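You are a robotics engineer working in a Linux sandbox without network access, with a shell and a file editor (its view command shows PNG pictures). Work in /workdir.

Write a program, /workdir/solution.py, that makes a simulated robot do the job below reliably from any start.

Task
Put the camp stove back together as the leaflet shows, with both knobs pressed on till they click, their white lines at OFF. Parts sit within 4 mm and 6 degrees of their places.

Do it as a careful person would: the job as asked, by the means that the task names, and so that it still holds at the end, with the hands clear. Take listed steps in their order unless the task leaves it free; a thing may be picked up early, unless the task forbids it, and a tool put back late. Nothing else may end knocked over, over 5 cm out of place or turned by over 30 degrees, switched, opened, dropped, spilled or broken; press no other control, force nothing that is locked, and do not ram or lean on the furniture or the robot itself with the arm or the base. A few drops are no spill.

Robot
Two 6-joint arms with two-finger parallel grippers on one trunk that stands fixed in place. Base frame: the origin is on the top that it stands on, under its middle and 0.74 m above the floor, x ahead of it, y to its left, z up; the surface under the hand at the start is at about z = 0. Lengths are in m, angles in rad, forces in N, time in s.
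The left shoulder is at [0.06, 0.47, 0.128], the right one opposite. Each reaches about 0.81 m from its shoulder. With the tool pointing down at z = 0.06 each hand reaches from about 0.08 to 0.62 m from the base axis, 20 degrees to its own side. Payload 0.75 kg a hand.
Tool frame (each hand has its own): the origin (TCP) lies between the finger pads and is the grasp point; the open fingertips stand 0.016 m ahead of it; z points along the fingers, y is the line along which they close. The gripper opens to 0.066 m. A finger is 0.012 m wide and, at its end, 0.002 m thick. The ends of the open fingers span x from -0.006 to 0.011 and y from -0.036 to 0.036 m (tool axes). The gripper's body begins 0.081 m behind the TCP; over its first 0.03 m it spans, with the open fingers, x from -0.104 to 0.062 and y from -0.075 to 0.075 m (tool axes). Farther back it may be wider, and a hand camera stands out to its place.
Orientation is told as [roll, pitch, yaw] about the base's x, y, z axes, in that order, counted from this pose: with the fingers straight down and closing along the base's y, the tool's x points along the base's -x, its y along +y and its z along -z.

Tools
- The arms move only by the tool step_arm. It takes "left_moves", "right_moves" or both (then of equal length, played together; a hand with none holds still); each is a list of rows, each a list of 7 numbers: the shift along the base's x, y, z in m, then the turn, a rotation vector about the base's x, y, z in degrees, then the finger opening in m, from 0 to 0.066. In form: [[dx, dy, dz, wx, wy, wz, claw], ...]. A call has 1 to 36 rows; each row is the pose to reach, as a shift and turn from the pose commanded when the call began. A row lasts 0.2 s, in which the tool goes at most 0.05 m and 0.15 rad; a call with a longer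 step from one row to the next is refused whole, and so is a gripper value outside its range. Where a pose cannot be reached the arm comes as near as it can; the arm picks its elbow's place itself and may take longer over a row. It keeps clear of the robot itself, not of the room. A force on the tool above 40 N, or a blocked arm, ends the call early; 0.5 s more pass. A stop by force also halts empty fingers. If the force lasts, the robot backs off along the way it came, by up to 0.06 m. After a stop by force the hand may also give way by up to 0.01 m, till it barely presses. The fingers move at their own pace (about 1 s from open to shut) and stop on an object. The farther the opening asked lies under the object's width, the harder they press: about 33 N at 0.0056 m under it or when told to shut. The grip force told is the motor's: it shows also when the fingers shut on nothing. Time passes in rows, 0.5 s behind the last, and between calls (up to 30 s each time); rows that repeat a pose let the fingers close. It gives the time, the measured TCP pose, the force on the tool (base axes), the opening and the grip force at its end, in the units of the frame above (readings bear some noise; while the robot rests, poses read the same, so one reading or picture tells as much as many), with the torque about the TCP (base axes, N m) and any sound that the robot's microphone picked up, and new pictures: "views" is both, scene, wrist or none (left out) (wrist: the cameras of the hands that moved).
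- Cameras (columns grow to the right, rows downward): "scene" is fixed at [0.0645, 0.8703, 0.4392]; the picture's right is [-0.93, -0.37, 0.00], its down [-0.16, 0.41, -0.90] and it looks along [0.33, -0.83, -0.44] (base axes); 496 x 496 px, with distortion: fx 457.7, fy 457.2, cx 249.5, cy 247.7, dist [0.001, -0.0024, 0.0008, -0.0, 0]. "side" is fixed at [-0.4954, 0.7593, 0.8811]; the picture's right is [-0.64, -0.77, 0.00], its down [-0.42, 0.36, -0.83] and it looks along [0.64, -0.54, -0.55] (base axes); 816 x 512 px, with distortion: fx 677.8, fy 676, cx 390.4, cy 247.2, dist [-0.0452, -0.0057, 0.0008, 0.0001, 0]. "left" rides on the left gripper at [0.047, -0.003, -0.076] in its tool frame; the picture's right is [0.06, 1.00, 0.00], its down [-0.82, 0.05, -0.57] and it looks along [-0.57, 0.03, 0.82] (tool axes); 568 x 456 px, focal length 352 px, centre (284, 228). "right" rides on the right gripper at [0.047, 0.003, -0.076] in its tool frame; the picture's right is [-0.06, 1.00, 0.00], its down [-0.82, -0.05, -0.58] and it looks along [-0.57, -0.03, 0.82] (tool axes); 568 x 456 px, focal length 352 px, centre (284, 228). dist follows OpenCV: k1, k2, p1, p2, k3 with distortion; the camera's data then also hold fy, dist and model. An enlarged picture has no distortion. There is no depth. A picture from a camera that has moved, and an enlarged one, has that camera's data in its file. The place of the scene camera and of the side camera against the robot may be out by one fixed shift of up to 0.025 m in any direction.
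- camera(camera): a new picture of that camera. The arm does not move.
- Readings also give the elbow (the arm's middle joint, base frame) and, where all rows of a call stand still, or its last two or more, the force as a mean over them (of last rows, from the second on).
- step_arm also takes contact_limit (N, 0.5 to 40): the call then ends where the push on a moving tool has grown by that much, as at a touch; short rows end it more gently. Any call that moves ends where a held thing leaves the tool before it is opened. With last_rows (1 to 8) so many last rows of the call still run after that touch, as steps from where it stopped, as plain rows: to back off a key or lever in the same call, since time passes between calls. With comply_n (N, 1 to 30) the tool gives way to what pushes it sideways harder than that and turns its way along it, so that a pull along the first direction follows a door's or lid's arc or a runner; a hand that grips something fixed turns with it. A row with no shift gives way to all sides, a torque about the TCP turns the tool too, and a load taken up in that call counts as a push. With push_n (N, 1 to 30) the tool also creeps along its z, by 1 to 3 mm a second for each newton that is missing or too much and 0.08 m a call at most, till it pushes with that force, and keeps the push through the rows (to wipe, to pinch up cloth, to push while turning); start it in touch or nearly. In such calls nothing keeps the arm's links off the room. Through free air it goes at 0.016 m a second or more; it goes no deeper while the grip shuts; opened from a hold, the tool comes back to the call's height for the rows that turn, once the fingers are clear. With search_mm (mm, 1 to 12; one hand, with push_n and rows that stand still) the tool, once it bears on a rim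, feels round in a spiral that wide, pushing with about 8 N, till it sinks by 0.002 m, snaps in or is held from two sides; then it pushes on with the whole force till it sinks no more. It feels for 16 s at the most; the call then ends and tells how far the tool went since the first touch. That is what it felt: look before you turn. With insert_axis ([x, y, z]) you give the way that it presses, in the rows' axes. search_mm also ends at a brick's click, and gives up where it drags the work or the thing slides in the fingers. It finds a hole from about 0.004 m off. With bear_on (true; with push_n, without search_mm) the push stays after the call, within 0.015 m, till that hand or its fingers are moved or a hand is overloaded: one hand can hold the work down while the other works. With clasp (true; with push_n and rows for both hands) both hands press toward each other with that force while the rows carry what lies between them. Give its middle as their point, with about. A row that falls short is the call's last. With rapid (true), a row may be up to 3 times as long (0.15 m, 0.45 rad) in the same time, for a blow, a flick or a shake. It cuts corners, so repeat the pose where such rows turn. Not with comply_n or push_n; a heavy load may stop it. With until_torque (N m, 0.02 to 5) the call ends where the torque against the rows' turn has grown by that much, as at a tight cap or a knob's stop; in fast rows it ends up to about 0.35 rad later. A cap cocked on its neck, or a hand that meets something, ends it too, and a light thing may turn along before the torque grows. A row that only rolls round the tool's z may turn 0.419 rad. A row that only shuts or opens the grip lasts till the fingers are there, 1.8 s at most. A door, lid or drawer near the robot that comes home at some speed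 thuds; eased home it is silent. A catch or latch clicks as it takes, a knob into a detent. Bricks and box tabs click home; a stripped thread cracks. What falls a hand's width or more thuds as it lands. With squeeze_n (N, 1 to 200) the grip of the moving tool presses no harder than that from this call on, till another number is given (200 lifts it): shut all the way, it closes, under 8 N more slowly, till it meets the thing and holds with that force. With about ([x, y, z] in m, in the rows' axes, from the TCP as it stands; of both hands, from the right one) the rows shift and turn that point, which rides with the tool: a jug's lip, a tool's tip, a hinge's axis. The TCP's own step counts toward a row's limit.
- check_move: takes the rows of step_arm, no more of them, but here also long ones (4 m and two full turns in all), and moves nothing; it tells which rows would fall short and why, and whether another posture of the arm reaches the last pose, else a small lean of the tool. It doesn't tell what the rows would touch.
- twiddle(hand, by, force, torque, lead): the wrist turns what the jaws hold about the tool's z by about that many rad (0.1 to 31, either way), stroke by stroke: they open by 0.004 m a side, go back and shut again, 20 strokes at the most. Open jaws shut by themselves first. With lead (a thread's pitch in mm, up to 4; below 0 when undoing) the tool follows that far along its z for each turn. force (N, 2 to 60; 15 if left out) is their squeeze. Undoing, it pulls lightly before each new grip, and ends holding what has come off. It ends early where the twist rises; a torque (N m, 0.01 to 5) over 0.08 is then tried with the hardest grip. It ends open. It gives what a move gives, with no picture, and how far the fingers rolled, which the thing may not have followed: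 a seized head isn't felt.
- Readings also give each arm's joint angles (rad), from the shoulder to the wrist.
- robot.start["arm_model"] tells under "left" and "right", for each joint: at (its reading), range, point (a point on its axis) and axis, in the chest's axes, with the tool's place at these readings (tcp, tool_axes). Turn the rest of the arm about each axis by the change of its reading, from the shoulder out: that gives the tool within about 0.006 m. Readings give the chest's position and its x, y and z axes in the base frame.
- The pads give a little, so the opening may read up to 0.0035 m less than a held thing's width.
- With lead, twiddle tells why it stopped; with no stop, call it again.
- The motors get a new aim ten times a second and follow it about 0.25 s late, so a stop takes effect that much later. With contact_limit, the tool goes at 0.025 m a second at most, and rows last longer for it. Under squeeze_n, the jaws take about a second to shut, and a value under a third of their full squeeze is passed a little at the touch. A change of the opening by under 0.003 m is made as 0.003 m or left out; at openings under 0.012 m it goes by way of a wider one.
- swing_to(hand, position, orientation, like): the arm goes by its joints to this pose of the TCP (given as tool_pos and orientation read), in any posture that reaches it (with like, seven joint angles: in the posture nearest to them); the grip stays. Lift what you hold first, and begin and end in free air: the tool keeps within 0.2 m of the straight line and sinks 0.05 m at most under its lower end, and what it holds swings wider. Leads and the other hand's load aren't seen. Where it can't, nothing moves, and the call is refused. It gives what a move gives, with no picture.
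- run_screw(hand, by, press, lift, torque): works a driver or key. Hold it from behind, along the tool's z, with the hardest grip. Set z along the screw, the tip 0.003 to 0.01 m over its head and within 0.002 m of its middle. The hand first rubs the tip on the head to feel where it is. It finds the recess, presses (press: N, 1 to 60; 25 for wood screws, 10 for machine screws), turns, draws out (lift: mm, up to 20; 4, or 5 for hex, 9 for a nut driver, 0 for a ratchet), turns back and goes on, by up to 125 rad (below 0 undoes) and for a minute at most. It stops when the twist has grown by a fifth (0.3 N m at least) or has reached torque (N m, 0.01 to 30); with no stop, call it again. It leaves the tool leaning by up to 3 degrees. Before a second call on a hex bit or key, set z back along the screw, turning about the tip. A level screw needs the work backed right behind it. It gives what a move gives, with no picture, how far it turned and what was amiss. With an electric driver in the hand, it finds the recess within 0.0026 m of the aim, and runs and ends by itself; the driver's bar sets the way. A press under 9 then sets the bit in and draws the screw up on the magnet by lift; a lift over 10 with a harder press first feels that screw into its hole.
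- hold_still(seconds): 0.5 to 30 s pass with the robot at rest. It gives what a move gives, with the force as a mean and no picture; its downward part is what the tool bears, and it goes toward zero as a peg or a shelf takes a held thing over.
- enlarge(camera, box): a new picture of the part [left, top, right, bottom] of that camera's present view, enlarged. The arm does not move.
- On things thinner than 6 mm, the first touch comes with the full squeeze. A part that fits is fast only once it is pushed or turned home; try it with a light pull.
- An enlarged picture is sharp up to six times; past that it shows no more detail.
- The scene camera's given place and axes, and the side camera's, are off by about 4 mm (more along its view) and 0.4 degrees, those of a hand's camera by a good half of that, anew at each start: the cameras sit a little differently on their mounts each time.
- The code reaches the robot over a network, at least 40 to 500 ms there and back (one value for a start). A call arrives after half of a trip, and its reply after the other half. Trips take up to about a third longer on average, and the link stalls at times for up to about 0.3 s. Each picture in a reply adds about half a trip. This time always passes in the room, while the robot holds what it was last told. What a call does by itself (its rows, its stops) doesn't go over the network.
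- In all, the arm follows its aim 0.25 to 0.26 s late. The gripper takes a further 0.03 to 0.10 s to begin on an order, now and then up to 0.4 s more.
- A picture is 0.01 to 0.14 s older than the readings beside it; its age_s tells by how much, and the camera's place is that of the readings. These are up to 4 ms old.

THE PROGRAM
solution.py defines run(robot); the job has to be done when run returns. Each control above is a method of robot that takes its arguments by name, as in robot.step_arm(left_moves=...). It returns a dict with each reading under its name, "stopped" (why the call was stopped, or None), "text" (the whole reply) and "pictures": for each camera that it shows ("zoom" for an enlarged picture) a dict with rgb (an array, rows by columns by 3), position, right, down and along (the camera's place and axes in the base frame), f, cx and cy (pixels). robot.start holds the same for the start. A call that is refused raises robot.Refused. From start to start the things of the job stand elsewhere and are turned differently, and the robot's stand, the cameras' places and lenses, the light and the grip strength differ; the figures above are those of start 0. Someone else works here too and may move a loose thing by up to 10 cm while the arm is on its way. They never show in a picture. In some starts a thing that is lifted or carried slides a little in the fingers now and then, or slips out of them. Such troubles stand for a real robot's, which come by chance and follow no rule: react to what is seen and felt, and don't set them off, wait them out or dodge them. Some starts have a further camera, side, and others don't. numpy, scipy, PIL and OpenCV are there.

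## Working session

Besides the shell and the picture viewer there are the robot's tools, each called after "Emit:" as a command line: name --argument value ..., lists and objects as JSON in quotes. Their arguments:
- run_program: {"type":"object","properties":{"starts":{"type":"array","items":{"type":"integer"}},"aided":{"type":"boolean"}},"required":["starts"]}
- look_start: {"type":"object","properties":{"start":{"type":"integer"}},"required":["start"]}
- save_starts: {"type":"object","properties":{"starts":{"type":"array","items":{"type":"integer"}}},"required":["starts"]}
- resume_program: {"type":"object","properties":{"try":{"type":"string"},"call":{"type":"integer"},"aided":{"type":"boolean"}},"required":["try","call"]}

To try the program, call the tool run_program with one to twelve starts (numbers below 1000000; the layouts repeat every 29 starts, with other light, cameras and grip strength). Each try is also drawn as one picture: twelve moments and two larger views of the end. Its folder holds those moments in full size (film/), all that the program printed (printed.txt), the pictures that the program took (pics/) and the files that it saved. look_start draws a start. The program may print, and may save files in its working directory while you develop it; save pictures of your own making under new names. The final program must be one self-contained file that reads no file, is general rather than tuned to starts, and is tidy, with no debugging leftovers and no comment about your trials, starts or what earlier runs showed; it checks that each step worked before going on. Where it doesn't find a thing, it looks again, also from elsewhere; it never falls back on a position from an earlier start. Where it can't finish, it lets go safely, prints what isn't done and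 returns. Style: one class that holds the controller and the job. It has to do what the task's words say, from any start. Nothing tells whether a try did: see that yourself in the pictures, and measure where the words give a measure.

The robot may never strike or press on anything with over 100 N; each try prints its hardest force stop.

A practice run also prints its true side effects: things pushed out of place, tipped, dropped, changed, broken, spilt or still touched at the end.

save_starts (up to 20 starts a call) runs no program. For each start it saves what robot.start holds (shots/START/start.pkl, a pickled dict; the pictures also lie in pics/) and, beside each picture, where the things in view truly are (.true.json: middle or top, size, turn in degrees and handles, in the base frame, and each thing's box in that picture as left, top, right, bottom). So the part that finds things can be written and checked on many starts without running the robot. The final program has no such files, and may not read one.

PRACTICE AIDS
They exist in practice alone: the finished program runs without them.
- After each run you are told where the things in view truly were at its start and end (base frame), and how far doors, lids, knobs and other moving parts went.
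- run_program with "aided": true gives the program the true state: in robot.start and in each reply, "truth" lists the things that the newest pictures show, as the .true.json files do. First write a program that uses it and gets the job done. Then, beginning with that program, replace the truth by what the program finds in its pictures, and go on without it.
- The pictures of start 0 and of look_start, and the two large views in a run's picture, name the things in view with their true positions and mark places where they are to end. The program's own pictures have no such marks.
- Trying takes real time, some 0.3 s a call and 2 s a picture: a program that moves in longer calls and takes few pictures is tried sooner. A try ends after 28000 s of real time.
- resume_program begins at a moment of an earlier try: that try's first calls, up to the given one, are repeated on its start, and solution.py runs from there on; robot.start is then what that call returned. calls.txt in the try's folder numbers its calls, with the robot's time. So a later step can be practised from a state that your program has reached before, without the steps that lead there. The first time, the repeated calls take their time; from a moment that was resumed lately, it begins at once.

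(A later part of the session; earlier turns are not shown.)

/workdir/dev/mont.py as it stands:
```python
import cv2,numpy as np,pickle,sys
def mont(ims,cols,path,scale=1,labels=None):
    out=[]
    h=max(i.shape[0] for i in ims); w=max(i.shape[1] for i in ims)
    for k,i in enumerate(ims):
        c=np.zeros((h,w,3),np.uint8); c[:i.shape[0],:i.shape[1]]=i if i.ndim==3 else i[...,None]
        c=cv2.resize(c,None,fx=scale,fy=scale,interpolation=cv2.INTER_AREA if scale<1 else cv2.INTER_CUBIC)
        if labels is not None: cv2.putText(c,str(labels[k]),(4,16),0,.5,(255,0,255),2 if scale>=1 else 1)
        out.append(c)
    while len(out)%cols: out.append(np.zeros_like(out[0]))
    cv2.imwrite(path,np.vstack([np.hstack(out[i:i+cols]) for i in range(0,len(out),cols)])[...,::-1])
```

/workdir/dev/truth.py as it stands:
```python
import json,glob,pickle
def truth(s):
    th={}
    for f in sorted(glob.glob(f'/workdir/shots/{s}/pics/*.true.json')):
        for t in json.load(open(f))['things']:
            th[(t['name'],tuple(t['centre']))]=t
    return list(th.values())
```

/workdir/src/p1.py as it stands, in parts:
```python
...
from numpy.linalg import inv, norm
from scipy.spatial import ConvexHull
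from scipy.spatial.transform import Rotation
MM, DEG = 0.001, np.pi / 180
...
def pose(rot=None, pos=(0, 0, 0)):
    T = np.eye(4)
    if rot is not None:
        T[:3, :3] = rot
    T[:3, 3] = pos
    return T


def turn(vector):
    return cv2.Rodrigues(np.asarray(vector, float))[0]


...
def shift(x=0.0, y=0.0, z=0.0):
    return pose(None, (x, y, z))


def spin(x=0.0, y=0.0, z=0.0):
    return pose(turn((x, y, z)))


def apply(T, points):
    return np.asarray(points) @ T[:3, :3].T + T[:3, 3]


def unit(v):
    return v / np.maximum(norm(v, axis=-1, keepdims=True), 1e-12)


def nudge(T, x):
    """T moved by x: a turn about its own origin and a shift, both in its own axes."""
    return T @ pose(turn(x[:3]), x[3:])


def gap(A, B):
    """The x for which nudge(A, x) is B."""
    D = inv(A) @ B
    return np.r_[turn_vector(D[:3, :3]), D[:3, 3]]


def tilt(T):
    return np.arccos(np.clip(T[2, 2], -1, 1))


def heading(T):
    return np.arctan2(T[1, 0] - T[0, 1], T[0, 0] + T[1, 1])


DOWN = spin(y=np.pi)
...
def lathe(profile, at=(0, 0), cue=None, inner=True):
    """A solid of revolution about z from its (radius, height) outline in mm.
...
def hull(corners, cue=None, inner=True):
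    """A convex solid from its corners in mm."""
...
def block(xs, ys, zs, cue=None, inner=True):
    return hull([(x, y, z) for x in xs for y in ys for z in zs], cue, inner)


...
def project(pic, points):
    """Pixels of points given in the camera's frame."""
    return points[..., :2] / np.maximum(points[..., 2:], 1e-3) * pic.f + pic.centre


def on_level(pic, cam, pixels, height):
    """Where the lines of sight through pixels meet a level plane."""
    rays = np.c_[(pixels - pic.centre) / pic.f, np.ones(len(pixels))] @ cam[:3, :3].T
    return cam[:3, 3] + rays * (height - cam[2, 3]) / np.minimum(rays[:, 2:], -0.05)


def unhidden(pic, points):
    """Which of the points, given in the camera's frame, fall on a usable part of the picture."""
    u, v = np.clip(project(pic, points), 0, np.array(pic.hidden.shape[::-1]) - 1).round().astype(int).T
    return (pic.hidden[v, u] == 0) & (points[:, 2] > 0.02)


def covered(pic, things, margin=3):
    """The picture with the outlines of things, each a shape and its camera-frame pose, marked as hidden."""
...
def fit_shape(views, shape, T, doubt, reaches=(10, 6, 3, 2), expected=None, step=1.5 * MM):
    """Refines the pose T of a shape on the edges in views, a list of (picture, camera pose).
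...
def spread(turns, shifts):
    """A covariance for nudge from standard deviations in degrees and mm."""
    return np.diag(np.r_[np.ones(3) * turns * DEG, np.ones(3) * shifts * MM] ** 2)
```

View /tmp/m.png

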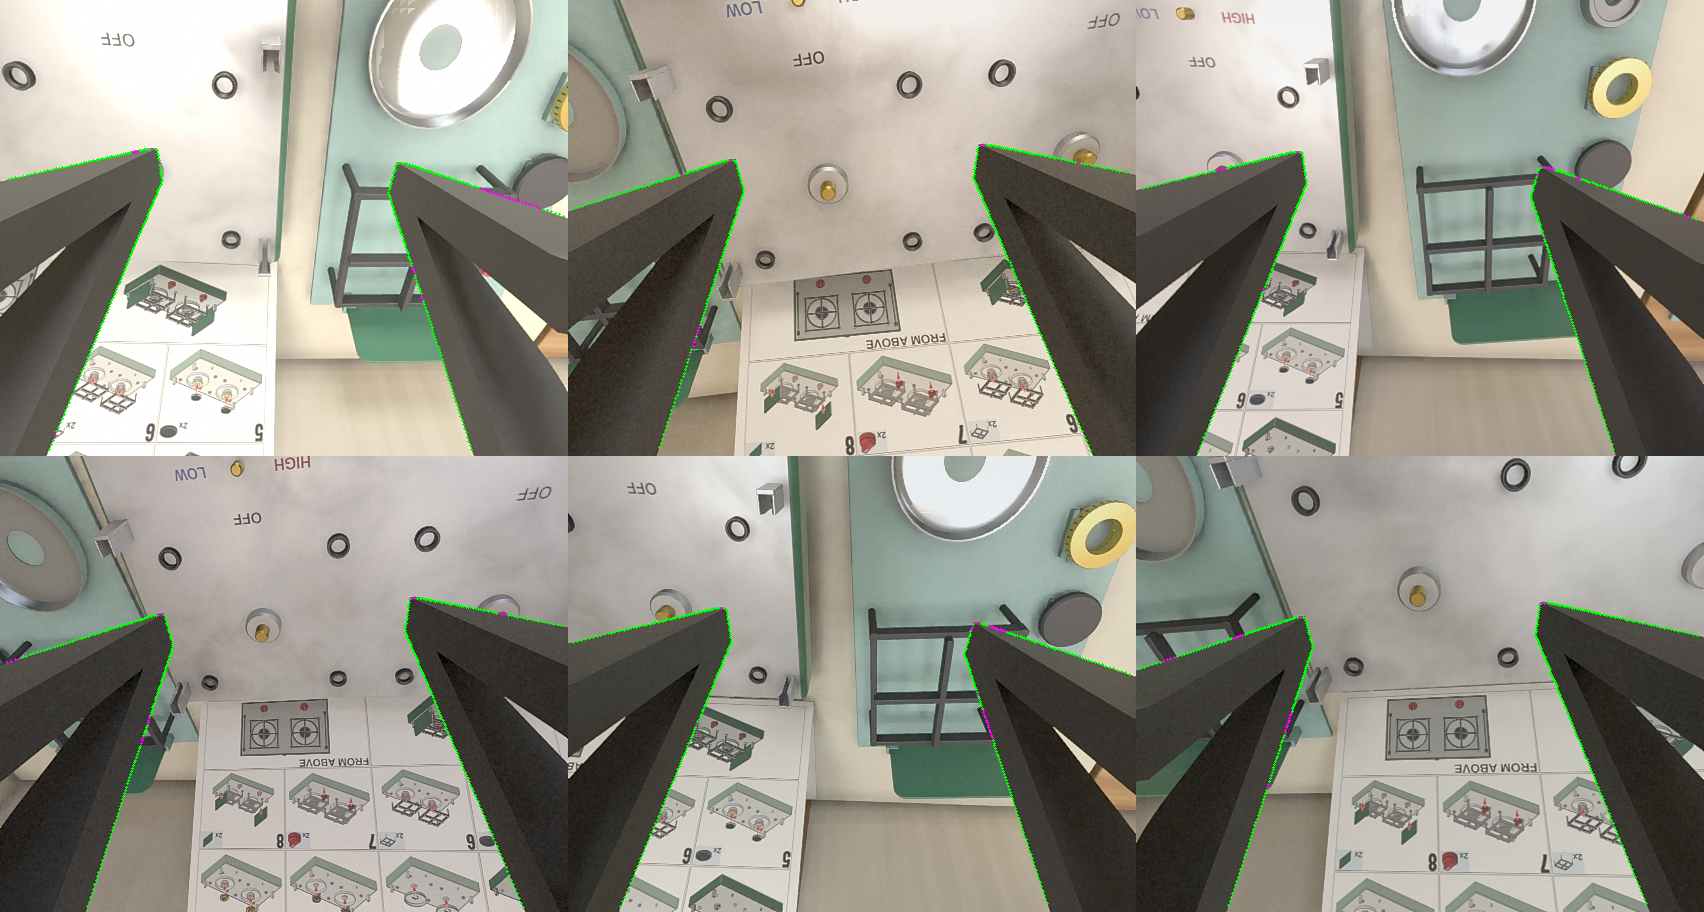

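```bash
cd /workdir/src; cat > p2.py <<'E'

# ---------------------------------------------------------------- the stove, its parts and the hand (sizes in mm)

PLATE_HEIGHT, BOARD_HEIGHT = 60 * MM, 8 * MM
BURNER, SPINDLE, SLOT, LEG = (25, 98), (-98, 98), (16.7, 193.7), 66
SIDES = (1, -1)
CORNERS = [(i, j) for i in SIDES for j in SIDES]

SOCKETS = [lathe([(5.2, 0), (5.2, 4), (6.8, 5.7), (8.4, 5.7), (8.4, 0)],
                 (BURNER[0] + i * LEG, s * BURNER[1] + j * LEG), 'dark', False) for s in SIDES for i, j in CORNERS]
JETS = [lathe([(0, 22), (4.8, 22), (6, 19), (6, 10)], (BURNER[0], s * BURNER[1]), 'brass', False) for s in SIDES]
SPINDLES = [lathe([(0, 12), (3.2, 12), (4, 10.5), (4, 0)], (SPINDLE[0], s * SPINDLE[1]), 'brass', False) for s in SIDES]
BOSSES = [lathe([(6, 10), (14.5, 10), (16, 6), (16, 0)], (BURNER[0], s * BURNER[1]), 'any', False) for s in SIDES]
STOVE = SOCKETS + JETS + SPINDLES + BOSSES

DRIP_RING = [lathe([(17, 0), (17, 1.9), (55.4, 4.6), (58.3, 18), (60, 18), (56.6, 3), (17, 0)], cue='any')]
BASE = [lathe([(6.7, 0), (6.7, 10.7), (8, 13.2), (18.7, 13.2), (18.7, 18), (19.7, 19), (24, 19), (24, 0), (6.7, 0)],
              cue='any')]
FLAME_RING = [lathe([(13.7, 0), (13.7, 16), (14.7, 17), (26.4, 17), (27, 16.2), (27, 6.2), (17, 6), (17, 0), (13.7, 0)],
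                    cue='brass')]
DISC = [lathe([(0, 15), (26.5, 15), (28.5, 12.9), (28.5, 6.4), (12, 6), (12, 0), (0, 0)], cue='dark')]
SUPPORT = ([lathe([(0, 58), (3.75, 58), (3.75, 3), (2, 0), (0, 0)], (i * LEG, j * LEG), 'dark', False) for i, j in CORNERS]
           + [block((-LEG, LEG), (y - 2.9, y + 2.9), z, 'dark', False)
              for y, z in ((-LEG, (45.5, 58)), (LEG, (45.5, 58)), (0, (55.4, 68)))]
           + [block((x - 2.9, x + 2.9), (-LEG, LEG), z, 'dark', False)
              for x, z in ((-LEG, (45.5, 58)), (LEG, (45.5, 58)), (0, (55.4, 68)))])
KNOB = [lathe([(0, 12.7), (17.8, 12.7), (17.8, 0), (0, 0)], cue='red'),
        hull([(i * x, j * y, z) for i, j in CORNERS for x, y, z in ((17.4, 5.3, 12), (17.4, 5.3, 22.5), (15.5, 3.5, 25))], 'red'),
        block((2, 16), (-1.5, 1.5), (24.8, 25.2), 'any')]
SHIELD = [hull([(i * (73 + 12 * np.cos(a)), j * 1.5, 47.5 + k * (35.5 + 12 * np.sin(a)))
                for i, j in CORNERS for k in SIDES for a in np.linspace(0, np.pi / 2, 5)], 'green')]

BLADE = [(7.2, 0, 16), (-2.5, 0, 16), (7.2, 2.5, 16), (-2.5, 2.5, 16),
         (20.8, 6.7, -50), (-26.5, 6.7, -50), (23.8, 20.7, -50), (-26.5, 20.7, -50)]


def fingers(opening):
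    """The two blades and their two roots in the tool's frame."""
    half = opening / MM / 2
    return ([hull([(x, s * (half + y), z) for x, y, z in BLADE], 'dark', False) for s in SIDES]
            + [block((-26.5, 25.5), (s * (half + 4.5), s * (half + 60)), (-68, -45)) for s in SIDES])


# ---------------------------------------------------------------- kinematics

JOINTS = [0, 1, 3, 4, 5, 6]


def chain(arm, q):
    """The tool's pose at the joint angles q, with each joint's axis and a point on it."""
    rot, pos, axes, points = np.eye(3), np.zeros(3), [], []
    for axis, point, angle in zip(arm.axes, arm.points, q - arm.zero):
        axes.append(rot @ axis)
        points.append(rot @ point + pos)
        rot = rot @ turn(axis * angle)
        pos = points[-1] - rot @ point
    return pose(rot, pos) @ arm.home, np.array(axes), np.array(points)


def joints_for(arm, T, q):
    """The joint angles next to q at which the tool reads as T; None if there are none."""
    for _ in range(30):
        now, axes, points = chain(arm, q)
        error = np.r_[T[:3, 3] - now[:3, 3], cv2.Rodrigues(T[:3, :3] @ now[:3, :3].T)[0].ravel()]
        if abs(error).max() < 2e-5:
            return q
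        J = np.c_[np.cross(axes, now[:3, 3] - points), axes].T
        move = np.linalg.solve(J.T @ J + 1e-5 * np.eye(6), J.T @ error)
        q = q + move * min(1, 0.6 / abs(move).max())
    return None


# What is estimated for each arm: 6 joint offsets, sag of shoulder and elbow, tilt and height of the stand,
# turn and shift of the hand, and the stove's x, y and heading.
STATE_DOUBT = np.r_[np.array([1.2, 1.2, 1.2, 3, 3, 3]) * DEG, 0.02, 0.02, 0.1 * DEG, 0.1 * DEG, 4 * MM,
                    [0.3 * DEG] * 3, [0.7 * MM] * 3, 0.1, 0.1, 5 * DEG]
STATE_DRIFT = np.r_[[0.01 * DEG] * 6, [0] * 5, [0.02 * DEG] * 3, [0.05 * MM] * 3, 0.05 * MM, 0.05 * MM, 0.01 * DEG]
HAND, PLACE = slice(11, 17), slice(17, 20)


def true_tool(arm, q, state=None):
    """Where the tool really is when the joints read q."""
    x = arm.state if state is None else state
    T, _, points = chain(arm, q)
    lever = norm(T[:2, 3] - points[1:3, :2], axis=1) - 0.35
    T = chain(arm, q + x[:6] + np.r_[0, x[6:8] * lever, 0, 0, 0])[0]
    return nudge(pose(turn((x[8], x[9], 0)), (0, 0, x[10])) @ T, x[HAND])


def stove_pose(state):
    x, y, angle = state[PLACE]
    return shift(x, y, PLATE_HEIGHT) @ spin(z=angle)


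def dark_spots(pic):
    """Pixels of the small dark things in a picture."""
    grey = pic.smooth.max(2)
    around = cv2.morphologyEx(grey, cv2.MORPH_CLOSE, np.ones((35, 35)))
    _, _, boxes, _ = cv2.connectedComponentsWithStats(((grey < 0.6 * around) & (pic.hidden == 0)).astype(np.uint8))
    return np.array([(x + w / 2, y + h / 2) for x, y, w, h, area in boxes[1:]
                     if 40 < area < 2000 and 0.5 < w / h < 2 and area > 0.35 * w * h]).reshape(-1, 2)


def stove_guesses(pic, cam):
    """Camera-frame poses of the stove at which its sockets fall on dark spots of the picture, the best first."""
    pixels = dark_spots(pic)
    sockets = np.array([s.at + (0, 0, 4 * MM) for s in SOCKETS])
    spots, marks = on_level(pic, cam, pixels, PLATE_HEIGHT)[:, :2] @ (1, 1j), sockets[:, :2] @ (1, 1j)
    matches = {}
    for a, b in zip(*np.triu_indices(len(spots), 1)):
        for i, j in zip(*np.nonzero(1 - np.eye(len(marks)))):
            scale = (spots[b] - spots[a]) / (marks[j] - marks[i])
            if abs(scale - 1) < 0.25:
                miss = abs((spots[a] + scale * (marks - marks[i]))[:, None] - spots)
                pairs = tuple((k, miss[k].argmin()) for k in np.flatnonzero(miss.min(1) < 12 * MM))
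                if len(pairs) > 2:
                    origin = spots[a] - scale * marks[i]
                    matches[pairs] = shift(origin.real, origin.imag, PLATE_HEIGHT) @ spin(z=np.angle(scale))
    guesses = []
    for pairs in sorted(matches, key=len, reverse=True)[:8]:
        k, m = np.array(pairs).T
        start = inv(cam) @ matches[pairs]
        errors = lambda x: np.r_[(project(pic, apply(nudge(start, x), sockets[k])) - pixels[m]).ravel(),
                                 x[:3] / (4 * DEG), x[3:] / (20 * MM)]
        guesses.append(nudge(start, least_squares(errors, np.zeros(6), loss='soft_l1', x_scale=0.01).x))
    return guesses

E
sed -i 's/^from scipy.spatial import ConvexHull/from scipy.optimize import least_squares\nfrom scipy.spatial import ConvexHull/' p1.py
cat > p4.py <<'E'

class StoveAssembly:
    """Controls the two arms and does the job."""

    def __init__(self, robot):
        self.robot, self.reply = robot, robot.start
        self.arms = [self.new_arm('left', 1), self.new_arm('right', -1)]

    # ------------------------------------------------------------ the arms' state

    def new_arm(self, name, side):
        model = self.reply['arm_model'][name]
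        chest = pose(np.transpose(self.reply['chest axes']), self.reply['chest position'])
        arm = Rec(name=name, side=side, zero=np.array(model['at'])[JOINTS], limits=np.array(model['range'])[JOINTS].T,
                  points=apply(chest, model['point'])[JOINTS], axes=unit(np.array(model['axis'])[JOINTS] @ chest[:3, :3].T),
                  home=chest @ pose(Rotation.from_matrix(np.transpose(model['tool_axes'])).as_matrix(), model['tcp']),
                  state=np.zeros(len(STATE_DOUBT)), doubt=np.diag(STATE_DOUBT ** 2), held=None, placed={}, loose={})
        self.read(arm)
        shot = self.reply['pictures'][name]
        axes = Rotation.from_matrix(np.c_[shot['right'], shot['down'], shot['along']]).as_matrix()
        arm.mount = inv(chain(arm, arm.q)[0]) @ pose(axes, shot['position'])
        return arm

    def read(self, arm):
        """Takes over the newest readings of an arm."""
        reading = lambda key: self.reply[f'{arm.name}_{key}']
        tool = pose(Rotation.from_euler('xyz', reading('orientation')).as_matrix(), reading('tool_pos')) @ DOWN
        angles = np.array(reading('joint angles'))[JOINTS]
        q = joints_for(arm, tool, angles)
        arm.q = angles if q is None or abs(q - angles).max() > 0.02 else q
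        arm.width = reading('gripper_width')

    # ------------------------------------------------------------ seeing

    def picture(self, arm, hide_fingers=True):
        shot = self.reply['pictures'][arm.name]
        hidden = np.ones(shot['rgb'].shape[:2], np.uint8)
        hidden[4:-4, 4:-4] = 0
        pic = Rec(smooth=cv2.GaussianBlur(shot['rgb'].astype(np.float32), (0, 0), 0.7), hidden=hidden, q=arm.q,
                  f=shot['f'], centre=np.array([shot['cx'], shot['cy']]) - 0.5)
        return covered(pic, [(fingers(arm.width), inv(arm.mount))], 5) if hide_fingers else pic

    def camera(self, arm, pic):
        return true_tool(arm, pic.q) @ arm.mount

    def locate_camera(self, arm):
        """Finds where the camera sits on the hand from the outline of the open fingers."""
        fit = fit_shape([(self.picture(arm, False), arm.mount)], fingers(arm.width)[:2], np.eye(4), spread(0.12, 5),
                        (30, 20, 12, 6, 3, 2), step=0.7 * MM)
        if fit.support > 0.5:
            arm.mount = inv(fit.T) @ arm.mount
        return fit.support > 0.5

    def stove_view(self, arm, pic):
        """The picture without what the parts on the stove and in the hand hide."""
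        world = inv(self.camera(arm, pic))
        things = [(part.shape, world @ stove_pose(arm.state) @ self.seat(other, part))
                  for other in self.arms for part in other.placed.values()]
        if arm.held:
            things.append((arm.held.part.shape, inv(arm.mount) @ arm.held.T))
        return covered(pic, things)

    def learn(self, arm, pic, measure):
        """Updates the arm's calibration; measure(expected, doubt) fits the stove in the camera's frame."""
        seen = lambda x: inv(true_tool(arm, pic.q, x) @ arm.mount) @ stove_pose(x)
        T, P = seen(arm.state), arm.doubt + np.diag(STATE_DRIFT ** 2)
        J = np.array([gap(T, seen(arm.state + step)) for step in 1e-5 * np.eye(len(P))]).T / 1e-5
        S = J @ P @ J.T + J[:, HAND] @ spread(0.06, 0.2) @ J[:, HAND].T
        fit = measure(T, S)
        if fit:
            gain = P @ J.T @ inv(S)
            arm.state, arm.doubt = arm.state + gain @ gap(T, fit.T), P - gain @ (S - fit.doubt) @ gain.T
        return fit

    def sight_stove(self, arm, pic):
        """Refines the calibration on what the picture shows of the stove; tells whether it is where it was."""
        def measure(T, doubt):
            fit = fit_shape([(self.stove_view(arm, pic), np.eye(4))], STOVE, T, doubt, (12, 7, 4, 2, 2))
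            return fit if fit.support > 0.4 and fit.count > 20 else None
        return bool(self.learn(arm, pic, measure))

    def find_stove(self, arm, pic):
        """Looks for the stove anywhere in the picture."""
        views, cam = [(pic, np.eye(4))], self.camera(arm, pic)
        fits = [fit_shape(views, STOVE, T, spread(2, 8), (10, 6, 3, 2)) for T in stove_guesses(pic, cam)]
        best = max(fits, key=lambda fit: fit.count * fit.support, default=None)
        if not best or best.support < 0.5 or best.count < 100:
            return False
        arm.doubt[PLACE], arm.doubt[:, PLACE] = 0, 0
        arm.doubt[PLACE, PLACE] = np.diag(STATE_DOUBT[PLACE] ** 2)
        arm.state[PLACE] = *(cam @ best.T)[:2, 3], heading(cam @ best.T)
        prior = arm.doubt
        for _ in range(3):
            arm.doubt = prior
            self.learn(arm, pic, lambda T, doubt: fit_shape(views, STOVE, best.T, doubt, (3, 2), T))
        return True
E
cat > /workdir/dev/off.py <<'E'
import sys,pickle,time,glob,json,os
sys.path.insert(0,'/workdir/dev')
from mont import mont
from truth import truth
src=''.join(open(f).read() for f in sorted(glob.glob('/workdir/src/p*.py')))
exec(compile(src,'solution_all','exec'),globals())
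open('/tmp/solution_all.py','w').write(src)
import linecache; linecache.cache['solution_all']=(len(src),None,src.splitlines(True),'solution_all')
np.set_printoptions(suppress=True,linewidth=220,precision=2)
def draw(pic,fit,im=None,gamma=.8):
    if im is None: im=(255*(np.clip(pic.smooth,0,255)/255)**gamma).astype(np.uint8)
    for p,w,e in fit.edges:
        if p.smooth is not pic.smooth: continue
        for (u,v),wt,er in zip(project(p,apply(w@fit.T,e.P)).round().astype(int),e.weight,e.error):
            if 0<=u<im.shape[1] and 0<=v<im.shape[0]: im[v,u]=(0,255,0) if wt>.3 and abs(er)<1 else (255,0,255)
    return im
E
cat > /tmp/t1.py <<'E'
exec(open('/workdir/dev/off.py').read())
for run in ('006_start0','006_start1'):
    L=pickle.load(open(f'/workdir/runs/{run}/log.pkl','rb'))
    S=StoveAssembly(Rec(start=L[0][1]))
    for arm in S.arms:
        S.reply=L[0][1]; S.locate_camera(arm); found=False; E=[]
        for tag,r in L:
            if arm.name not in r.get('pictures',{}): continue
            S.reply=r; S.read(arm); pic=S.picture(arm)
            if not found:
                t=time.time(); found=S.find_stove(arm,pic); print(run,arm.name,tag,found,arm.state[PLACE],time.time()-t); continue
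            b=lambda: (inv(true_tool(arm,pic.q))@stove_pose(arm.state))
            T0=b(); t=time.time()
            ok=S.sight_stove(arm,pic); T1=b(); c=np.array([25,arm.side*98,0])*MM
            E.append(np.r_[ok,(apply(inv(T0),[0,0,0])-apply(inv(T1),[0,0,0]))*1000,np.degrees(gap(T0,T1)[:3]),time.time()-t])
        E=np.array(E); print(E[:5]); print('rms',np.sqrt((E[5:]**2).mean(0)),len(E)); print(np.degrees(arm.state[:6]),arm.state[6:8]*1000,np.degrees(arm.state[8:10]),arm.state[10]*1000,np.degrees(arm.state[11:14]),arm.state[14:19]*1000,np.degrees(arm.state[19]))
E
python /tmp/t1.py
```

```text
006_start0 left start False [0. 0. 0.] 0.012610197067260742
006_start0 left rand True [ 0.38 -0.03  0.04] 0.12138533592224121
[[ 1.   -0.97 -1.82 -0.11  0.93 -0.28  0.15  0.03]
 [ 1.   -0.24 -1.05  0.11 -0.04 -0.05 -0.02  0.03]
 [ 1.   -0.06  0.04 -0.    0.01 -0.01 -0.    0.03]
 [ 1.   -0.07  0.04  0.01  0.03  0.    0.01  0.03]
 [ 1.    0.29  0.34  0.05  0.03 -0.05  0.01  0.02]]
rms [1.   0.09 0.08 0.06 0.01 0.01 0.02 0.02] 19
[-0.01  0.16  0.04  0.52  0.2  -2.48] [-2.48 -2.81] [-0.   -0.09] -0.514214562605349 [ 0.1  -0.02  0.04] [  0.93  -0.04  -0.09 374.76 -40.29] -0.03215259639297812
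006_start0 right start True [ 0.38 -0.04  0.08] 0.2162477970123291
[[ 1.   -1.74  7.29 -0.17 -0.36 -0.22 -0.05  0.03]
 [ 1.    0.1  -0.38  0.32 -0.01 -0.03 -0.04  0.02]
 [ 1.    0.06 -0.01  0.03  0.02 -0.03 -0.    0.02]
 [ 1.    0.01  0.11  0.1   0.01 -0.02  0.    0.02]
 [ 1.    0.05 -0.09  0.01 -0.03  0.   -0.02  0.03]]
rms [1.   0.04 0.07 0.06 0.02 0.01 0.01 0.03] 30
[ 0.33 -0.08  0.15 -2.44 -0.43  5.04] [ 1.29 -0.8 ] [0.04 0.11] -0.3458532505352945 [-0.06 -0.08  0.02] [  0.79   0.04  -0.12 380.93 -43.28] -0.4083663887891326
006_start1 left start True [ 0.38 -0.03  0.01] 0.08337736129760742
[[ 1.    0.92 -0.59  0.56  0.24  0.01  0.07  0.02]
 [ 1.    0.02 -0.23 -0.14  0.01  0.02 -0.    0.02]
 [ 1.   -0.08 -0.13  0.04  0.01  0.    0.03  0.02]
 [ 1.   -0.04 -0.02  0.04  0.01  0.    0.01  0.03]
 [ 1.    0.03 -0.22 -0.08  0.    0.03 -0.02  0.02]]
rms [1.   0.08 0.08 0.06 0.02 0.02 0.01 0.03] 20
[-0.02  0.12  0.14 -2.    0.19  0.07] [ 4.41 -0.16] [ 0.01 -0.05] -0.38846799658423103 [-0.15  0.12  0.03] [  1.07  -0.07   0.02 381.09 -33.51] 0.6814268147688453
006_start1 right start True [ 0.37 -0.03  0.05] 0.21613645553588867
[[ 1.    1.2   1.95 -0.49 -0.04  0.1  -0.2   0.03]
 [ 1.    0.29 -0.48  0.15 -0.01  0.02 -0.01  0.03]
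 [ 1.   -0.05 -0.09 -0.04  0.06  0.03 -0.02  0.03]
 [ 1.    0.12  0.03  0.52  0.03 -0.03 -0.04  0.03]
 [ 1.    0.17 -0.09  0.36  0.02 -0.04  0.02  0.03]]
rms [1.   0.07 0.07 0.07 0.01 0.01 0.01 0.03] 30
[ 0.3  -0.21 -0.02  4.07 -1.93  1.78] [3.89 4.47] [0.17 0.14] 0.5752215136884838 [-0.08  0.2   0.01] [  0.79   0.12  -0.06 371.44 -26.4 ] 1.6197012638785477
```

```bash
cd /workdir; python - <<'E'
s=open('src/p2.py').read()
s=s.replace("""BLADE = [(7.2, 0, 16), (-2.5, 0, 16), (7.2, 2.5, 16), (-2.5, 2.5, 16),
         (20.8, 6.7, -50), (-26.5, 6.7, -50), (23.8, 20.7, -50), (-26.5, 20.7, -50)]""","""BLADE = [(8, 0, 16), (-1.7, 0, 16), (8, 2.5, 16), (-1.7, 2.5, 16),
         (21.6, 6.7, -50), (-25.7, 6.7, -50), (24.6, 20.7, -50), (-25.7, 20.7, -50)]""").replace("block((-26.5, 25.5)","block((-25.7, 26)")
open('src/p2.py','w').write(s)
E
cat >> dev/off.py <<'E'
KIND={'steel drip ring':'drip ring','grey burner base':'burner base','brass flame ring':'flame ring','black burner disc':'burner disc','black pan support':'pan support','red gas knob':'knob','green wind shield':'wind shield'}
def survey_data(s):
    L=pickle.load(open(f'/workdir/runs/008_start{s}/log.pkl','rb'))
    S=StoveAssembly(Rec(start=L[0][1])); tr=truth(s%29); st=[t for t in tr if 'camp stove' in t['name']][0]
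    out=[]
    for arm in S.arms:
        S.reply=L[0][1]; S.locate_camera(arm); pics=[]
        for tag,r in L:
            S.reply=r; S.read(arm); pics.append(S.picture(arm))
        ok=S.find_stove(arm,pics[1]); oks=[S.sight_stove(arm,pics[k]) for k in(0,2,5)]
        W=stove_pose(arm.state)@shift(-st['centre'][0]-.002,-st['centre'][1],-.06)
        parts={KIND[t['name']]:Rec(c=apply(W,t['centre']),t=t) for t in tr if t['name'] in KIND and (t['centre'][1]-st['centre'][1])*arm.side>0}
        out.append((S,arm,pics,parts,[ok]+oks))
    return out
STARTS=[2,4,5,6,7,9,13,15,18,22,25,28]
E
cat > /tmp/t2.py <<'E'
exec(open('/workdir/dev/off.py').read())
rows={k:[] for k in KIND.values()}
for s in STARTS:
    for S,arm,pics,parts,oks in survey_data(s):
        print(s,arm.name,oks,arm.state[PLACE],len(parts))
        for k,p in parts.items():
            for pic in pics:
                Q=apply(inv(S.camera(arm,pic)),[p.c])
                if unhidden(pic,Q)[0]:
                    uv=project(pic,Q)[0]; sc=pic.f/Q[0,2]*(.09 if k in('burner base','flame ring','burner disc','knob') else .2)/84
                    rows[k].append(cv2.warpAffine(pic.smooth,np.array([[sc,0,uv[0]-42*sc],[0,sc,uv[1]-42*sc]]),(84,84),flags=cv2.WARP_INVERSE_MAP|cv2.INTER_LINEAR).astype(np.uint8))
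ims=[]
for k in('burner base','flame ring','burner disc','drip ring','knob','wind shield'):
    r=rows[k][:60 if k in('burner base','flame ring') else 40 if k in('drip ring','burner disc') else 20]; print(k,len(rows[k])); ims+=r+[r[0]*0]*(-len(r)%20)
mont(ims,20,'/tmp/m.png')
E
python /tmp/t2.py
```

```text
2 left [True, True, True, True] [ 0.38 -0.05 -0.  ] 7
2 right [True, False, False, False] [ 0.35 -0.02  0.12] 7
4 left [True, True, True, True] [ 0.37  0.01 -0.  ] 7
4 right [True, True, True, True] [0.38 0.02 0.01] 7
5 left [True, True, True, False] [ 0.37 -0.04 -0.01] 7
5 right [True, True, True, True] [ 0.37 -0.04 -0.01] 7
6 left [True, True, True, True] [ 0.37  0.01 -0.01] 7
6 right [True, True, True, True] [ 0.38  0.01 -0.01] 7
7 left [True, True, True, True] [ 0.32 -0.05 -0.02] 7
7 right [True, True, True, True] [ 0.34 -0.06 -0.05] 7
9 left [True, True, True, False] [ 0.36 -0.04 -0.  ] 7
9 right [True, True, True, True] [ 0.38 -0.04 -0.01] 7
13 left [True, True, True, False] [ 0.38 -0.04 -0.  ] 7
13 right [True, True, True, True] [ 0.38 -0.04  0.  ] 7
15 left [True, True, True, False] [ 0.39 -0.08  0.02] 7
15 right [True, True, True, True] [ 0.37 -0.08  0.01] 7
18 left [True, True, True, False] [ 0.38 -0.04 -0.01] 7
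18 right [True, True, True, True] [ 0.38 -0.04 -0.01] 7
22 left [True, True, True, False] [ 0.38 -0.03  0.02] 7
22 right [True, True, True, False] [ 0.4  -0.06 -0.04] 7
25 left [True, True, True, True] [ 0.37  0.01 -0.  ] 7
25 right [True, True, True, False] [ 0.39  0.01 -0.01] 7
28 left [True, True, True, True] [0.33 0.02 0.02] 7
28 right [True, True, True, True] [0.33 0.01 0.  ] 7
burner base 32
flame ring 40
burner disc 61
drip ring 54
knob 63
wind shield 32
```

View /tmp/m.png

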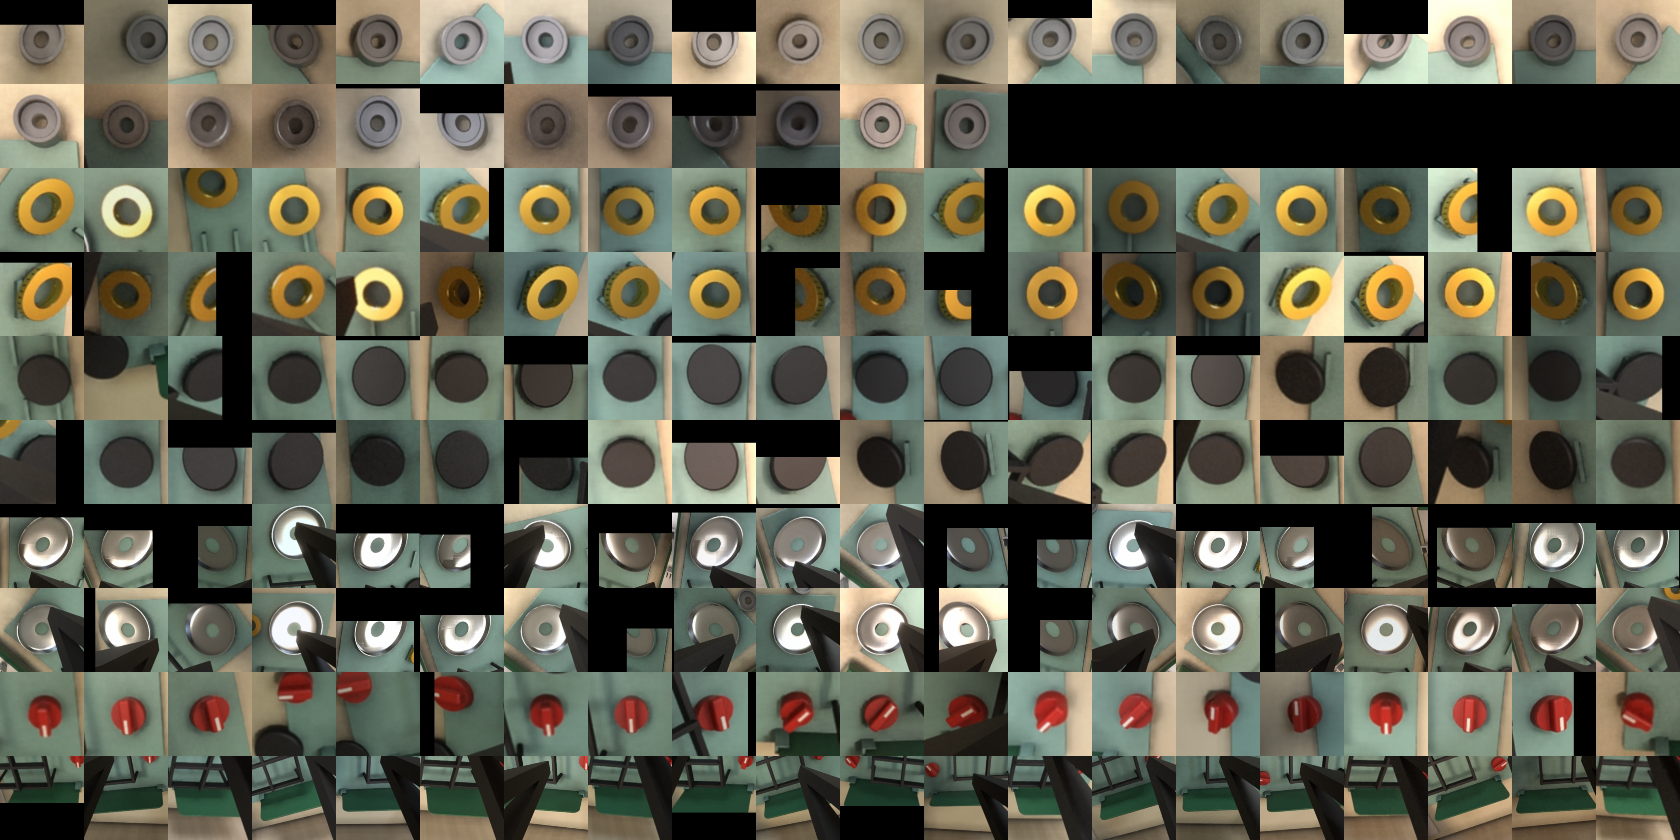

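```bash
cd /workdir/src; cat > p3.py <<'E'

# ---------------------------------------------------------------- searching pictures for the parts

GRID, CELLS, RIM = 2 * MM, 260, 56


def circle(radius, height, weight, count=24):
    """Probes (x, y, z, weight) round a circle; a weight of None asks for an edge that runs along it."""
    return [(radius * np.cos(a), radius * np.sin(a), height, (weight or np.exp(-2j * a)) / count)
            for a in np.linspace(0, 2 * np.pi, count, endpoint=False)]


def even(points, weight):
    return [(*p, weight / len(points)) for p in points]


def trait(name, rgb):
    """How much each pixel of a view from above has a colour; for 'edge', its edge as a vector of twice the angle."""
    r, g, b = np.moveaxis(rgb, 2, 0) + 8
    if name == 'edge':
        dx, dy = (cv2.Sobel(np.log(rgb + 8), cv2.CV_32F, *axis) / 8 for axis in ((1, 0), (0, 1)))
        dx, dy = (dx ** 2 - dy ** 2).mean(2), 2 * (dx * dy).mean(2)
        size = np.hypot(dx, dy) + 0.025 ** 2
        return cv2.GaussianBlur(dx / size, (0, 0), 0.6) + 1j * cv2.GaussianBlur(dy / size, (0, 0), 0.6)
    if name == 'dark':
        return np.clip(2.2 - 2.6 * g / cv2.morphologyEx(g, cv2.MORPH_CLOSE, np.ones((41, 41))), 0, 1)
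    if name == 'red':
        return np.clip(r / np.maximum(g, b) - 1.7, 0, 1)
    if name == 'yellow':
        return np.clip(2 * (np.minimum(r, g) / b - 1.35), 0, 1)
    return np.clip(2 * (g / r - 1.45), 0, 1)


def part_guesses(pic, cam, part, level, allowed):
    """Upright poses at which a part on that level would look most like what the picture shows."""
    ahead = cam[:2, 3] + cam[:2, 2] * (cam[2, 3] - level)
    corner, size = ahead - (CELLS / 2 + RIM) * GRID, CELLS + 2 * RIM
    places = corner + GRID * (np.mgrid[:CELLS, :CELLS][::-1].transpose(1, 2, 0) + RIM)
    lens = np.array([[pic.f, 0, pic.centre[0]], [0, pic.f, pic.centre[1]], [0, 0, 1]]) @ inv(cam)[:3]
    guesses = []
    for name, probes in part.traits.items():
        layers = {}
        for z in {probe[2] for probe in probes}:
            H = lens @ np.array([[GRID, 0, corner[0]], [0, GRID, corner[1]], [0, 0, level + z * MM], [0, 0, 1]])
            warp = lambda image: cv2.warpPerspective(image, H, (size, size), flags=cv2.WARP_INVERSE_MAP | cv2.INTER_LINEAR)
            layers[z] = trait(name, warp(pic.smooth)) * cv2.erode(warp(1 - pic.hidden), np.ones((3, 3)))
        scores = np.zeros((len(part.headings), CELLS, CELLS), np.float32)
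        for score, angle in zip(scores, part.headings):
            for x, y, z, weight in probes:
                at = (x + 1j * y) * np.exp(1j * angle) * MM / GRID
                u, v = round(at.real) + RIM, round(at.imag) + RIM
                score += (weight * layers[z][v:v + CELLS, u:u + CELLS]).real
        best = scores.max(0) * allowed(places)
        for _ in range(2):
            v, u = np.unravel_index(best.argmax(), best.shape)
            if best[v, u] > 0.15:
                guesses.append(shift(*places[v, u], level) @ spin(z=part.headings[scores[:, v, u].argmax()]))
            best[norm(places - places[v, u], axis=2) < 0.03] = 0
    return guesses


def white_line(pic, cam, T):
    """The heading of the white line on a knob that stands at about T; None if it doesn't show."""
    angles = np.arange(0, 360, 5) * DEG
    points = np.array([[(r * np.cos(a), r * np.sin(a), 25) for r in (5, 8, 11, 14)] for a in angles]) * MM
    rgb = cv2.remap(pic.smooth, project(pic, apply(inv(cam) @ T, points)).astype(np.float32), None, cv2.INTER_LINEAR)
    whiteness = (rgb[..., 1:].min(2) * (rgb[..., 0] > 0.95 * rgb[..., 1])).mean(1)
    return angles[whiteness.argmax()]


def colour_at(pic, T, points):
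    """The median colour of the picture at points (mm) of a thing whose pose in the camera's frame is T."""
    Q = apply(T, np.array(points)[:, :3].real * MM)
    u, v = project(pic, Q[unhidden(pic, Q)]).round().astype(int).T
    return np.median(pic.smooth[v, u], axis=0) + 8 if len(u) else np.full(3, np.nan)


LENGTHS = (-60, -45, -30, -15, 15, 30, 45, 60)
PARTS = [
    Rec(name='drip ring', shape=DRIP_RING, headings=[0], leans=False,
        traits={'edge': circle(59.5, 18, None, 48) + circle(17, 2, None)}),
    Rec(name='burner base', shape=BASE, headings=[0], leans=True,
        traits={'edge': circle(23.6, 19, None) + circle(18.5, 19, None) + circle(7, 13, None, 12)}),
    Rec(name='flame ring', shape=FLAME_RING, headings=[0], leans=True,
        traits={'yellow': circle(20, 17, 1) + circle(36, 17, -1), 'edge': circle(26.6, 17, None) + circle(14, 17, None)}),
    Rec(name='burner disc', shape=DISC, headings=[0], leans=True,
        traits={'dark': circle(22, 13, 0.6) + circle(8, 13, 0.4, 8) + circle(36, 13, -1)}),
    Rec(name='pan support', shape=SUPPORT, headings=np.arange(-45, 45, 5) * DEG, leans=False,
        traits={'dark': even([p for a in LENGTHS for b, z in ((-LEG, 54), (0, 63), (LEG, 54)) for p in ((a, b, z), (b, a, z))], 1)
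                + even([p for a in (-33, 33) for b in (-80, -52, -14, 14, 52, 80) for p in ((a, b, 54), (b, a, 54))], -1)}),
    Rec(name='knob', shape=KNOB, headings=[0], leans=True,
        traits={'red': circle(13, 13, 0.7, 12) + circle(5, 13, 0.3, 6) + circle(30, 13, -1)}),
    Rec(name='wind shield', shape=SHIELD, headings=np.arange(0, 180, 6) * DEG, leans=False,
        traits={'green': even([(x, 0, z) for x in (-76, -50, -25, 0, 25, 50, 76) for z in (40, 84)], 1)
                + even([(x, 0, 106) for x in (-70, -35, 0, 35, 70)] + [(x, 0, z) for x in (-95, 95) for z in (40, 84)], -1)}),
]


def resting(part, T):
    """The covariance of a part's pose before it is fitted."""
    return spread(10, 6) if part.leans else spread((1.5, 1.5, 4), 6)


def fit_part(pic, cam, part, T):
    """Fits a part that stands at about T, upright or leaning on something."""
    views, starts = [(pic, cam)], [T]
    if part.leans:
        starts += [T @ shift(z=15 * MM) @ spin(*20 * DEG * np.array([np.cos(a), np.sin(a)])) @ shift(z=-11 * MM)
                   for a in np.arange(6) * np.pi / 3]
    if part.shape is KNOB:
        starts = [T @ spin(z=white_line(pic, cam, T)) for T in starts]
    fits = [fit_shape(views, part.shape, T, resting(part, T), (9, 5, 3), step=2.5 * MM) for T in starts]
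    best = max(fits, key=lambda fit: fit.count / (fit.total + 10) - 0.15 * tilt(fit.T))
    return fit_shape(views, part.shape, best.T, resting(part, T), (3, 2))

E
cat > /tmp/t3.py <<'E'
exec(open('/workdir/dev/off.py').read())
import collections
R=[];tt=collections.Counter()
for s in STARTS:
    for S,arm,pics,parts,oks in survey_data(s):
        if not oks[1]: continue
        W=inv(stove_pose(arm.state))
        def allowed(p):
            l=p@W[:2,:2].T+W[:2,3]; r=norm(p-arm.points[0,:2],axis=-1)
            return (r>.1)&(r<.64)&(p[...,0]>-.03)&(abs(p[...,1])<.67)&(l[...,1]*arm.side>0)&((l[...,0]<-.14)|(abs(l[...,1])>.22))
        for part in PARTS:
            for k,pic in enumerate(pics):
                cam=S.camera(arm,pic); t=time.time()
                G=part_guesses(pic,cam,part,.006,allowed); tt['g'+part.name]+=time.time()-t; t=time.time()
                for T in G:
                    f=fit_part(pic,cam,part,T); h=max(so.corners[:,2].max() for so in part.shape)
                    c=apply(f.T,[0,0,h/2]); tr=parts[part.name]
                    R.append(Rec(s=s,h=arm.name,k=k,name=part.name,d=(c-tr.c)*1000,tilt=np.degrees(tilt(f.T)),tt=tr.t['tilt'],sup=f.support,count=f.count,total=f.total,z=f.T[2,3]*1000,yaw=np.degrees(heading(f.T)),ty=tr.t['yaw'],T=f.T,
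                       col=colour_at(pic,inv(cam)@f.T,circle({'burner base':13,'flame ring':20,'burner disc':18,'knob':14}.get(part.name,40),h*1000-3,1))))
                tt['f'+part.name]+=time.time()-t
pickle.dump(R,open('/tmp/R.pkl','wb')); print({k:round(v/23,2) for k,v in tt.items()})
E
python /tmp/t3.py; cat > /tmp/t4.py <<'E'
import pickle,numpy as np
np.set_printoptions(suppress=True,linewidth=220,precision=2)
R=pickle.load(open('/tmp/R.pkl','rb'))
for n in dict.fromkeys(r.name for r in R):
    A=[r for r in R if r.name==n]; good=lambda r:np.linalg.norm(r.d[:2])<12
    sc=lambda r:r.count/(r.total+25)
    best=[max([r for r in A if (r.s,r.h)==k],key=sc) for k in dict.fromkeys((r.s,r.h) for r in A)]
    print(n,len(best),'wrong best',[(r.s,r.h,round(sc(r),2)) for r in best if not good(r)])
    print('  best score',np.sort([sc(r) for r in best]))
    print('  false top',[(r.s,r.h[0],r.k,round(float(sc(r)),2),round(float(r.sup),2),int(r.z),int(r.tilt)) for r in sorted([r for r in A if not good(r)],key=sc)[::-1][:5]])
    print('  d',np.mean([r.d for r in best],0),np.std([r.d for r in best],0),'tilt',[(round(r.tilt),r.tt) for r in best if r.tilt>3 or r.tt>0])
    if n in('knob','pan support','wind shield'): print('  yaw',np.array([round((r.yaw-r.ty)%360) for r in best]))
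E
python /tmp/t4.py
```

```text
{'gdrip ring': 0.13, 'fdrip ring': 0.12, 'gburner base': 0.12, 'fburner base': 0.41, 'gflame ring': 0.1, 'fflame ring': 0.6, 'gburner disc': 0.03, 'fburner disc': 0.34, 'gpan support': 0.17, 'fpan support': 0.19, 'gknob': 0.02, 'fknob': 0.09, 'gwind shield': 0.12, 'fwind shield': 0.04}
drip ring 23 wrong best []
  best score [0.64 0.65 0.66 0.66 0.7  0.71 0.72 0.72 0.74 0.76 0.76 0.78 0.79 0.79 0.81 0.81 0.81 0.83 0.84 0.84 0.85 0.87 0.87]
  false top [(5, 'l', 2, 0.32, 0.38, -13, 4), (5, 'l', 3, 0.31, 0.36, 3, 3), (18, 'l', 3, 0.31, 0.37, 2, 2), (13, 'l', 0, 0.31, 0.33, 10, 1), (18, 'l', 0, 0.3, 0.3, -3, 1)]
  d [-1.51 -0.22 -0.62] [0.57 1.16 1.67] tilt []
burner base 23 wrong best []
  best score [0.57 0.57 0.59 0.61 0.61 0.62 0.62 0.63 0.64 0.64 0.65 0.66 0.67 0.68 0.69 0.7  0.7  0.71 0.71 0.71 0.72 0.75 0.77]
  false top [(25, 'l', 3, 0.5, 0.38, 10, 39), (4, 'r', 2, 0.47, 0.39, 6, 11), (25, 'r', 4, 0.44, 0.28, -5, 18), (2, 'l', 3, 0.43, 0.38, 3, 27), (7, 'r', 4, 0.42, 0.31, 0, 14)]
  d [-1.73 -0.27 -0.35] [1.28 1.15 4.12] tilt [(6, 0), (10, 12), (12, 0), (14, 15), (11, 0), (11, 14), (17, 19), (14, 15), (10, 12), (4, 0), (13, 0), (8, 0), (12, 0), (4, 0), (10, 0), (11, 11), (7, 0)]
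flame ring 23 wrong best []
  best score [0.75 0.76 0.77 0.78 0.78 0.79 0.79 0.79 0.8  0.81 0.81 0.81 0.82 0.83 0.84 0.84 0.85 0.85 0.85 0.86 0.87 0.88 0.9 ]
  false top [(22, 'l', 3, 0.36, 0.08, 20, 7), (22, 'l', 5, 0.36, 0.05, 24, 4), (6, 'r', 4, 0.35, 0.01, 19, 17), (28, 'r', 4, 0.33, 0.0, 16, 3), (25, 'l', 5, 0.33, 0.01, 11, 15)]
  d [-0.31 -0.34 -2.77] [1.48 1.46 2.37] tilt [(5, 0), (5, 0), (13, 0), (7, 3), (14, 0), (17, 0), (16, 0), (14, 3), (22, 22), (4, 0), (8, 3), (6, 0)]
burner disc 23 wrong best []
  best score [0.54 0.58 0.63 0.63 0.64 0.65 0.66 0.68 0.72 0.75 0.77 0.78 0.78 0.8  0.8  0.82 0.83 0.84 0.85 0.85 0.87 0.9  0.9 ]
  false top [(22, 'l', 2, 0.66, 0.6, 12, 0), (4, 'l', 0, 0.63, 0.85, 18, 3), (28, 'r', 2, 0.53, 0.55, 12, 17), (9, 'l', 2, 0.53, 0.51, 7, 20), (4, 'r', 2, 0.52, 0.41, 11, 16)]
  d [-1.95  0.1  -0.96] [3.03 1.67 5.19] tilt [(9, 5), (21, 21), (11, 0), (13, 0), (3, 0), (18, 22), (17, 21), (4, 0), (4, 0), (12, 0), (4, 5)]
pan support 23 wrong best []
  best score [0.9  0.9  0.9  0.9  0.9  0.91 0.91 0.91 0.91 0.91 0.91 0.91 0.91 0.91 0.91 0.92 0.92 0.92 0.92 0.92 0.92 0.92 0.93]
  false top [(25, 'l', 4, 0.77, 0.81, 7, 0), (28, 'r', 4, 0.66, 0.69, 1, 3), (9, 'r', 4, 0.63, 0.66, 6, 1), (7, 'l', 5, 0.63, 0.65, 7, 1), (5, 'l', 5, 0.61, 0.63, 7, 1)]
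  d [-1.11 -0.22 -1.4 ] [0.89 0.66 1.18] tilt []
  yaw [90 90 90 90 89 89 90 89 88 90 89 90 90 91 90 90 89 91 88 89 89 91 90]
knob 23 wrong best []
  best score [0.61 0.62 0.63 0.64 0.65 0.66 0.66 0.67 0.68 0.69 0.69 0.69 0.69 0.7  0.7  0.7  0.71 0.71 0.72 0.72 0.72 0.76 0.77]
  false top [(18, 'r', 5, 0.29, 0.0, 13, 14), (6, 'r', 3, 0.29, 0.04, 7, 23), (22, 'l', 1, 0.26, 0.1, 10, 19), (13, 'l', 3, 0.21, 0.09, 10, 11), (15, 'r', 4, 0.21, 0.02, 2, 12)]
  d [-0.08 -0.52 -2.  ] [1.77 1.19 2.5 ] tilt [(9, 0), (8, 0), (3, 0), (19, 19), (3, 0), (22, 23), (24, 24), (6, 0), (27, 25), (17, 17), (18, 19)]
  yaw [90 89 90 90 90 89 91 89 89 88 92 92 91 92 92 90 88 91 93 88 93 90 90]
wind shield 23 wrong best [(4, 'right', np.float32(0.31)), (7, 'right', np.float32(0.48)), (9, 'right', np.float32(0.52)), (13, 'left', np.float32(0.17)), (22, 'right', np.float32(0.28))]
  best score [0.17 0.28 0.31 0.44 0.48 0.52 0.54 0.58 0.59 0.6  0.61 0.61 0.63 0.64 0.73 0.75 0.75 0.77 0.82 0.83 0.83 0.84 0.85]
  false top [(25, 'l', 0, 0.56, 0.48, 7, 2), (22, 'l', 0, 0.55, 0.57, 13, 1), (9, 'r', 4, 0.52, 0.56, 10, 1), (4, 'l', 4, 0.49, 0.52, 19, 2), (7, 'r', 4, 0.48, 0.56, 5, 0)]
  d [ 1.08 -3.71 -2.83] [ 5.3  17.77  3.79] tilt [(4, 0)]
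  yaw [89 91 82 90 89 88 91 87 88 89 89 24 91 91 90 89 89 90 94 91 90 91 94]
```

```bash
cd /workdir; cat > /tmp/t5.py <<'E'
exec(open('/workdir/dev/off.py').read())
R=pickle.load(open('/tmp/R.pkl','rb')); ims=[];lab=[]
for s,h in[(4,'right'),(7,'right'),(13,'left')]:
    for S,arm,pics,parts,oks in survey_data(s):
        if arm.name!=h: continue
        for k in(4,5):
            pic=pics[k]; cam=S.camera(arm,pic); im=None
            t=parts['wind shield']; T=shift(*t.c)@spin(z=(t.t['yaw']+90)*DEG+arm.state[19])@shift(z=-.0475)
            f=fit_shape([(pic,cam)],SHIELD,T,spread((1,1,2),3),(5,3,2)); im=draw(pic,f)
            for r in R:
                if (r.s,r.h,r.k,r.name)==(s,h,k,'wind shield'):
                    cv2.polylines(im,[cv2.convexHull(project(pic,apply(inv(cam)@r.T,SHIELD[0].corners)).astype(np.int32))],True,(255,255,0))
            ims.append(im[120:]); lab.append((s,h,k,round(float(f.support),2),(gap(T,f.T)[3:]*1000).round(1)))
mont(ims,3,'/tmp/m.png',1,lab)
E
python /tmp/t5.py
```

```text
(no output)
```

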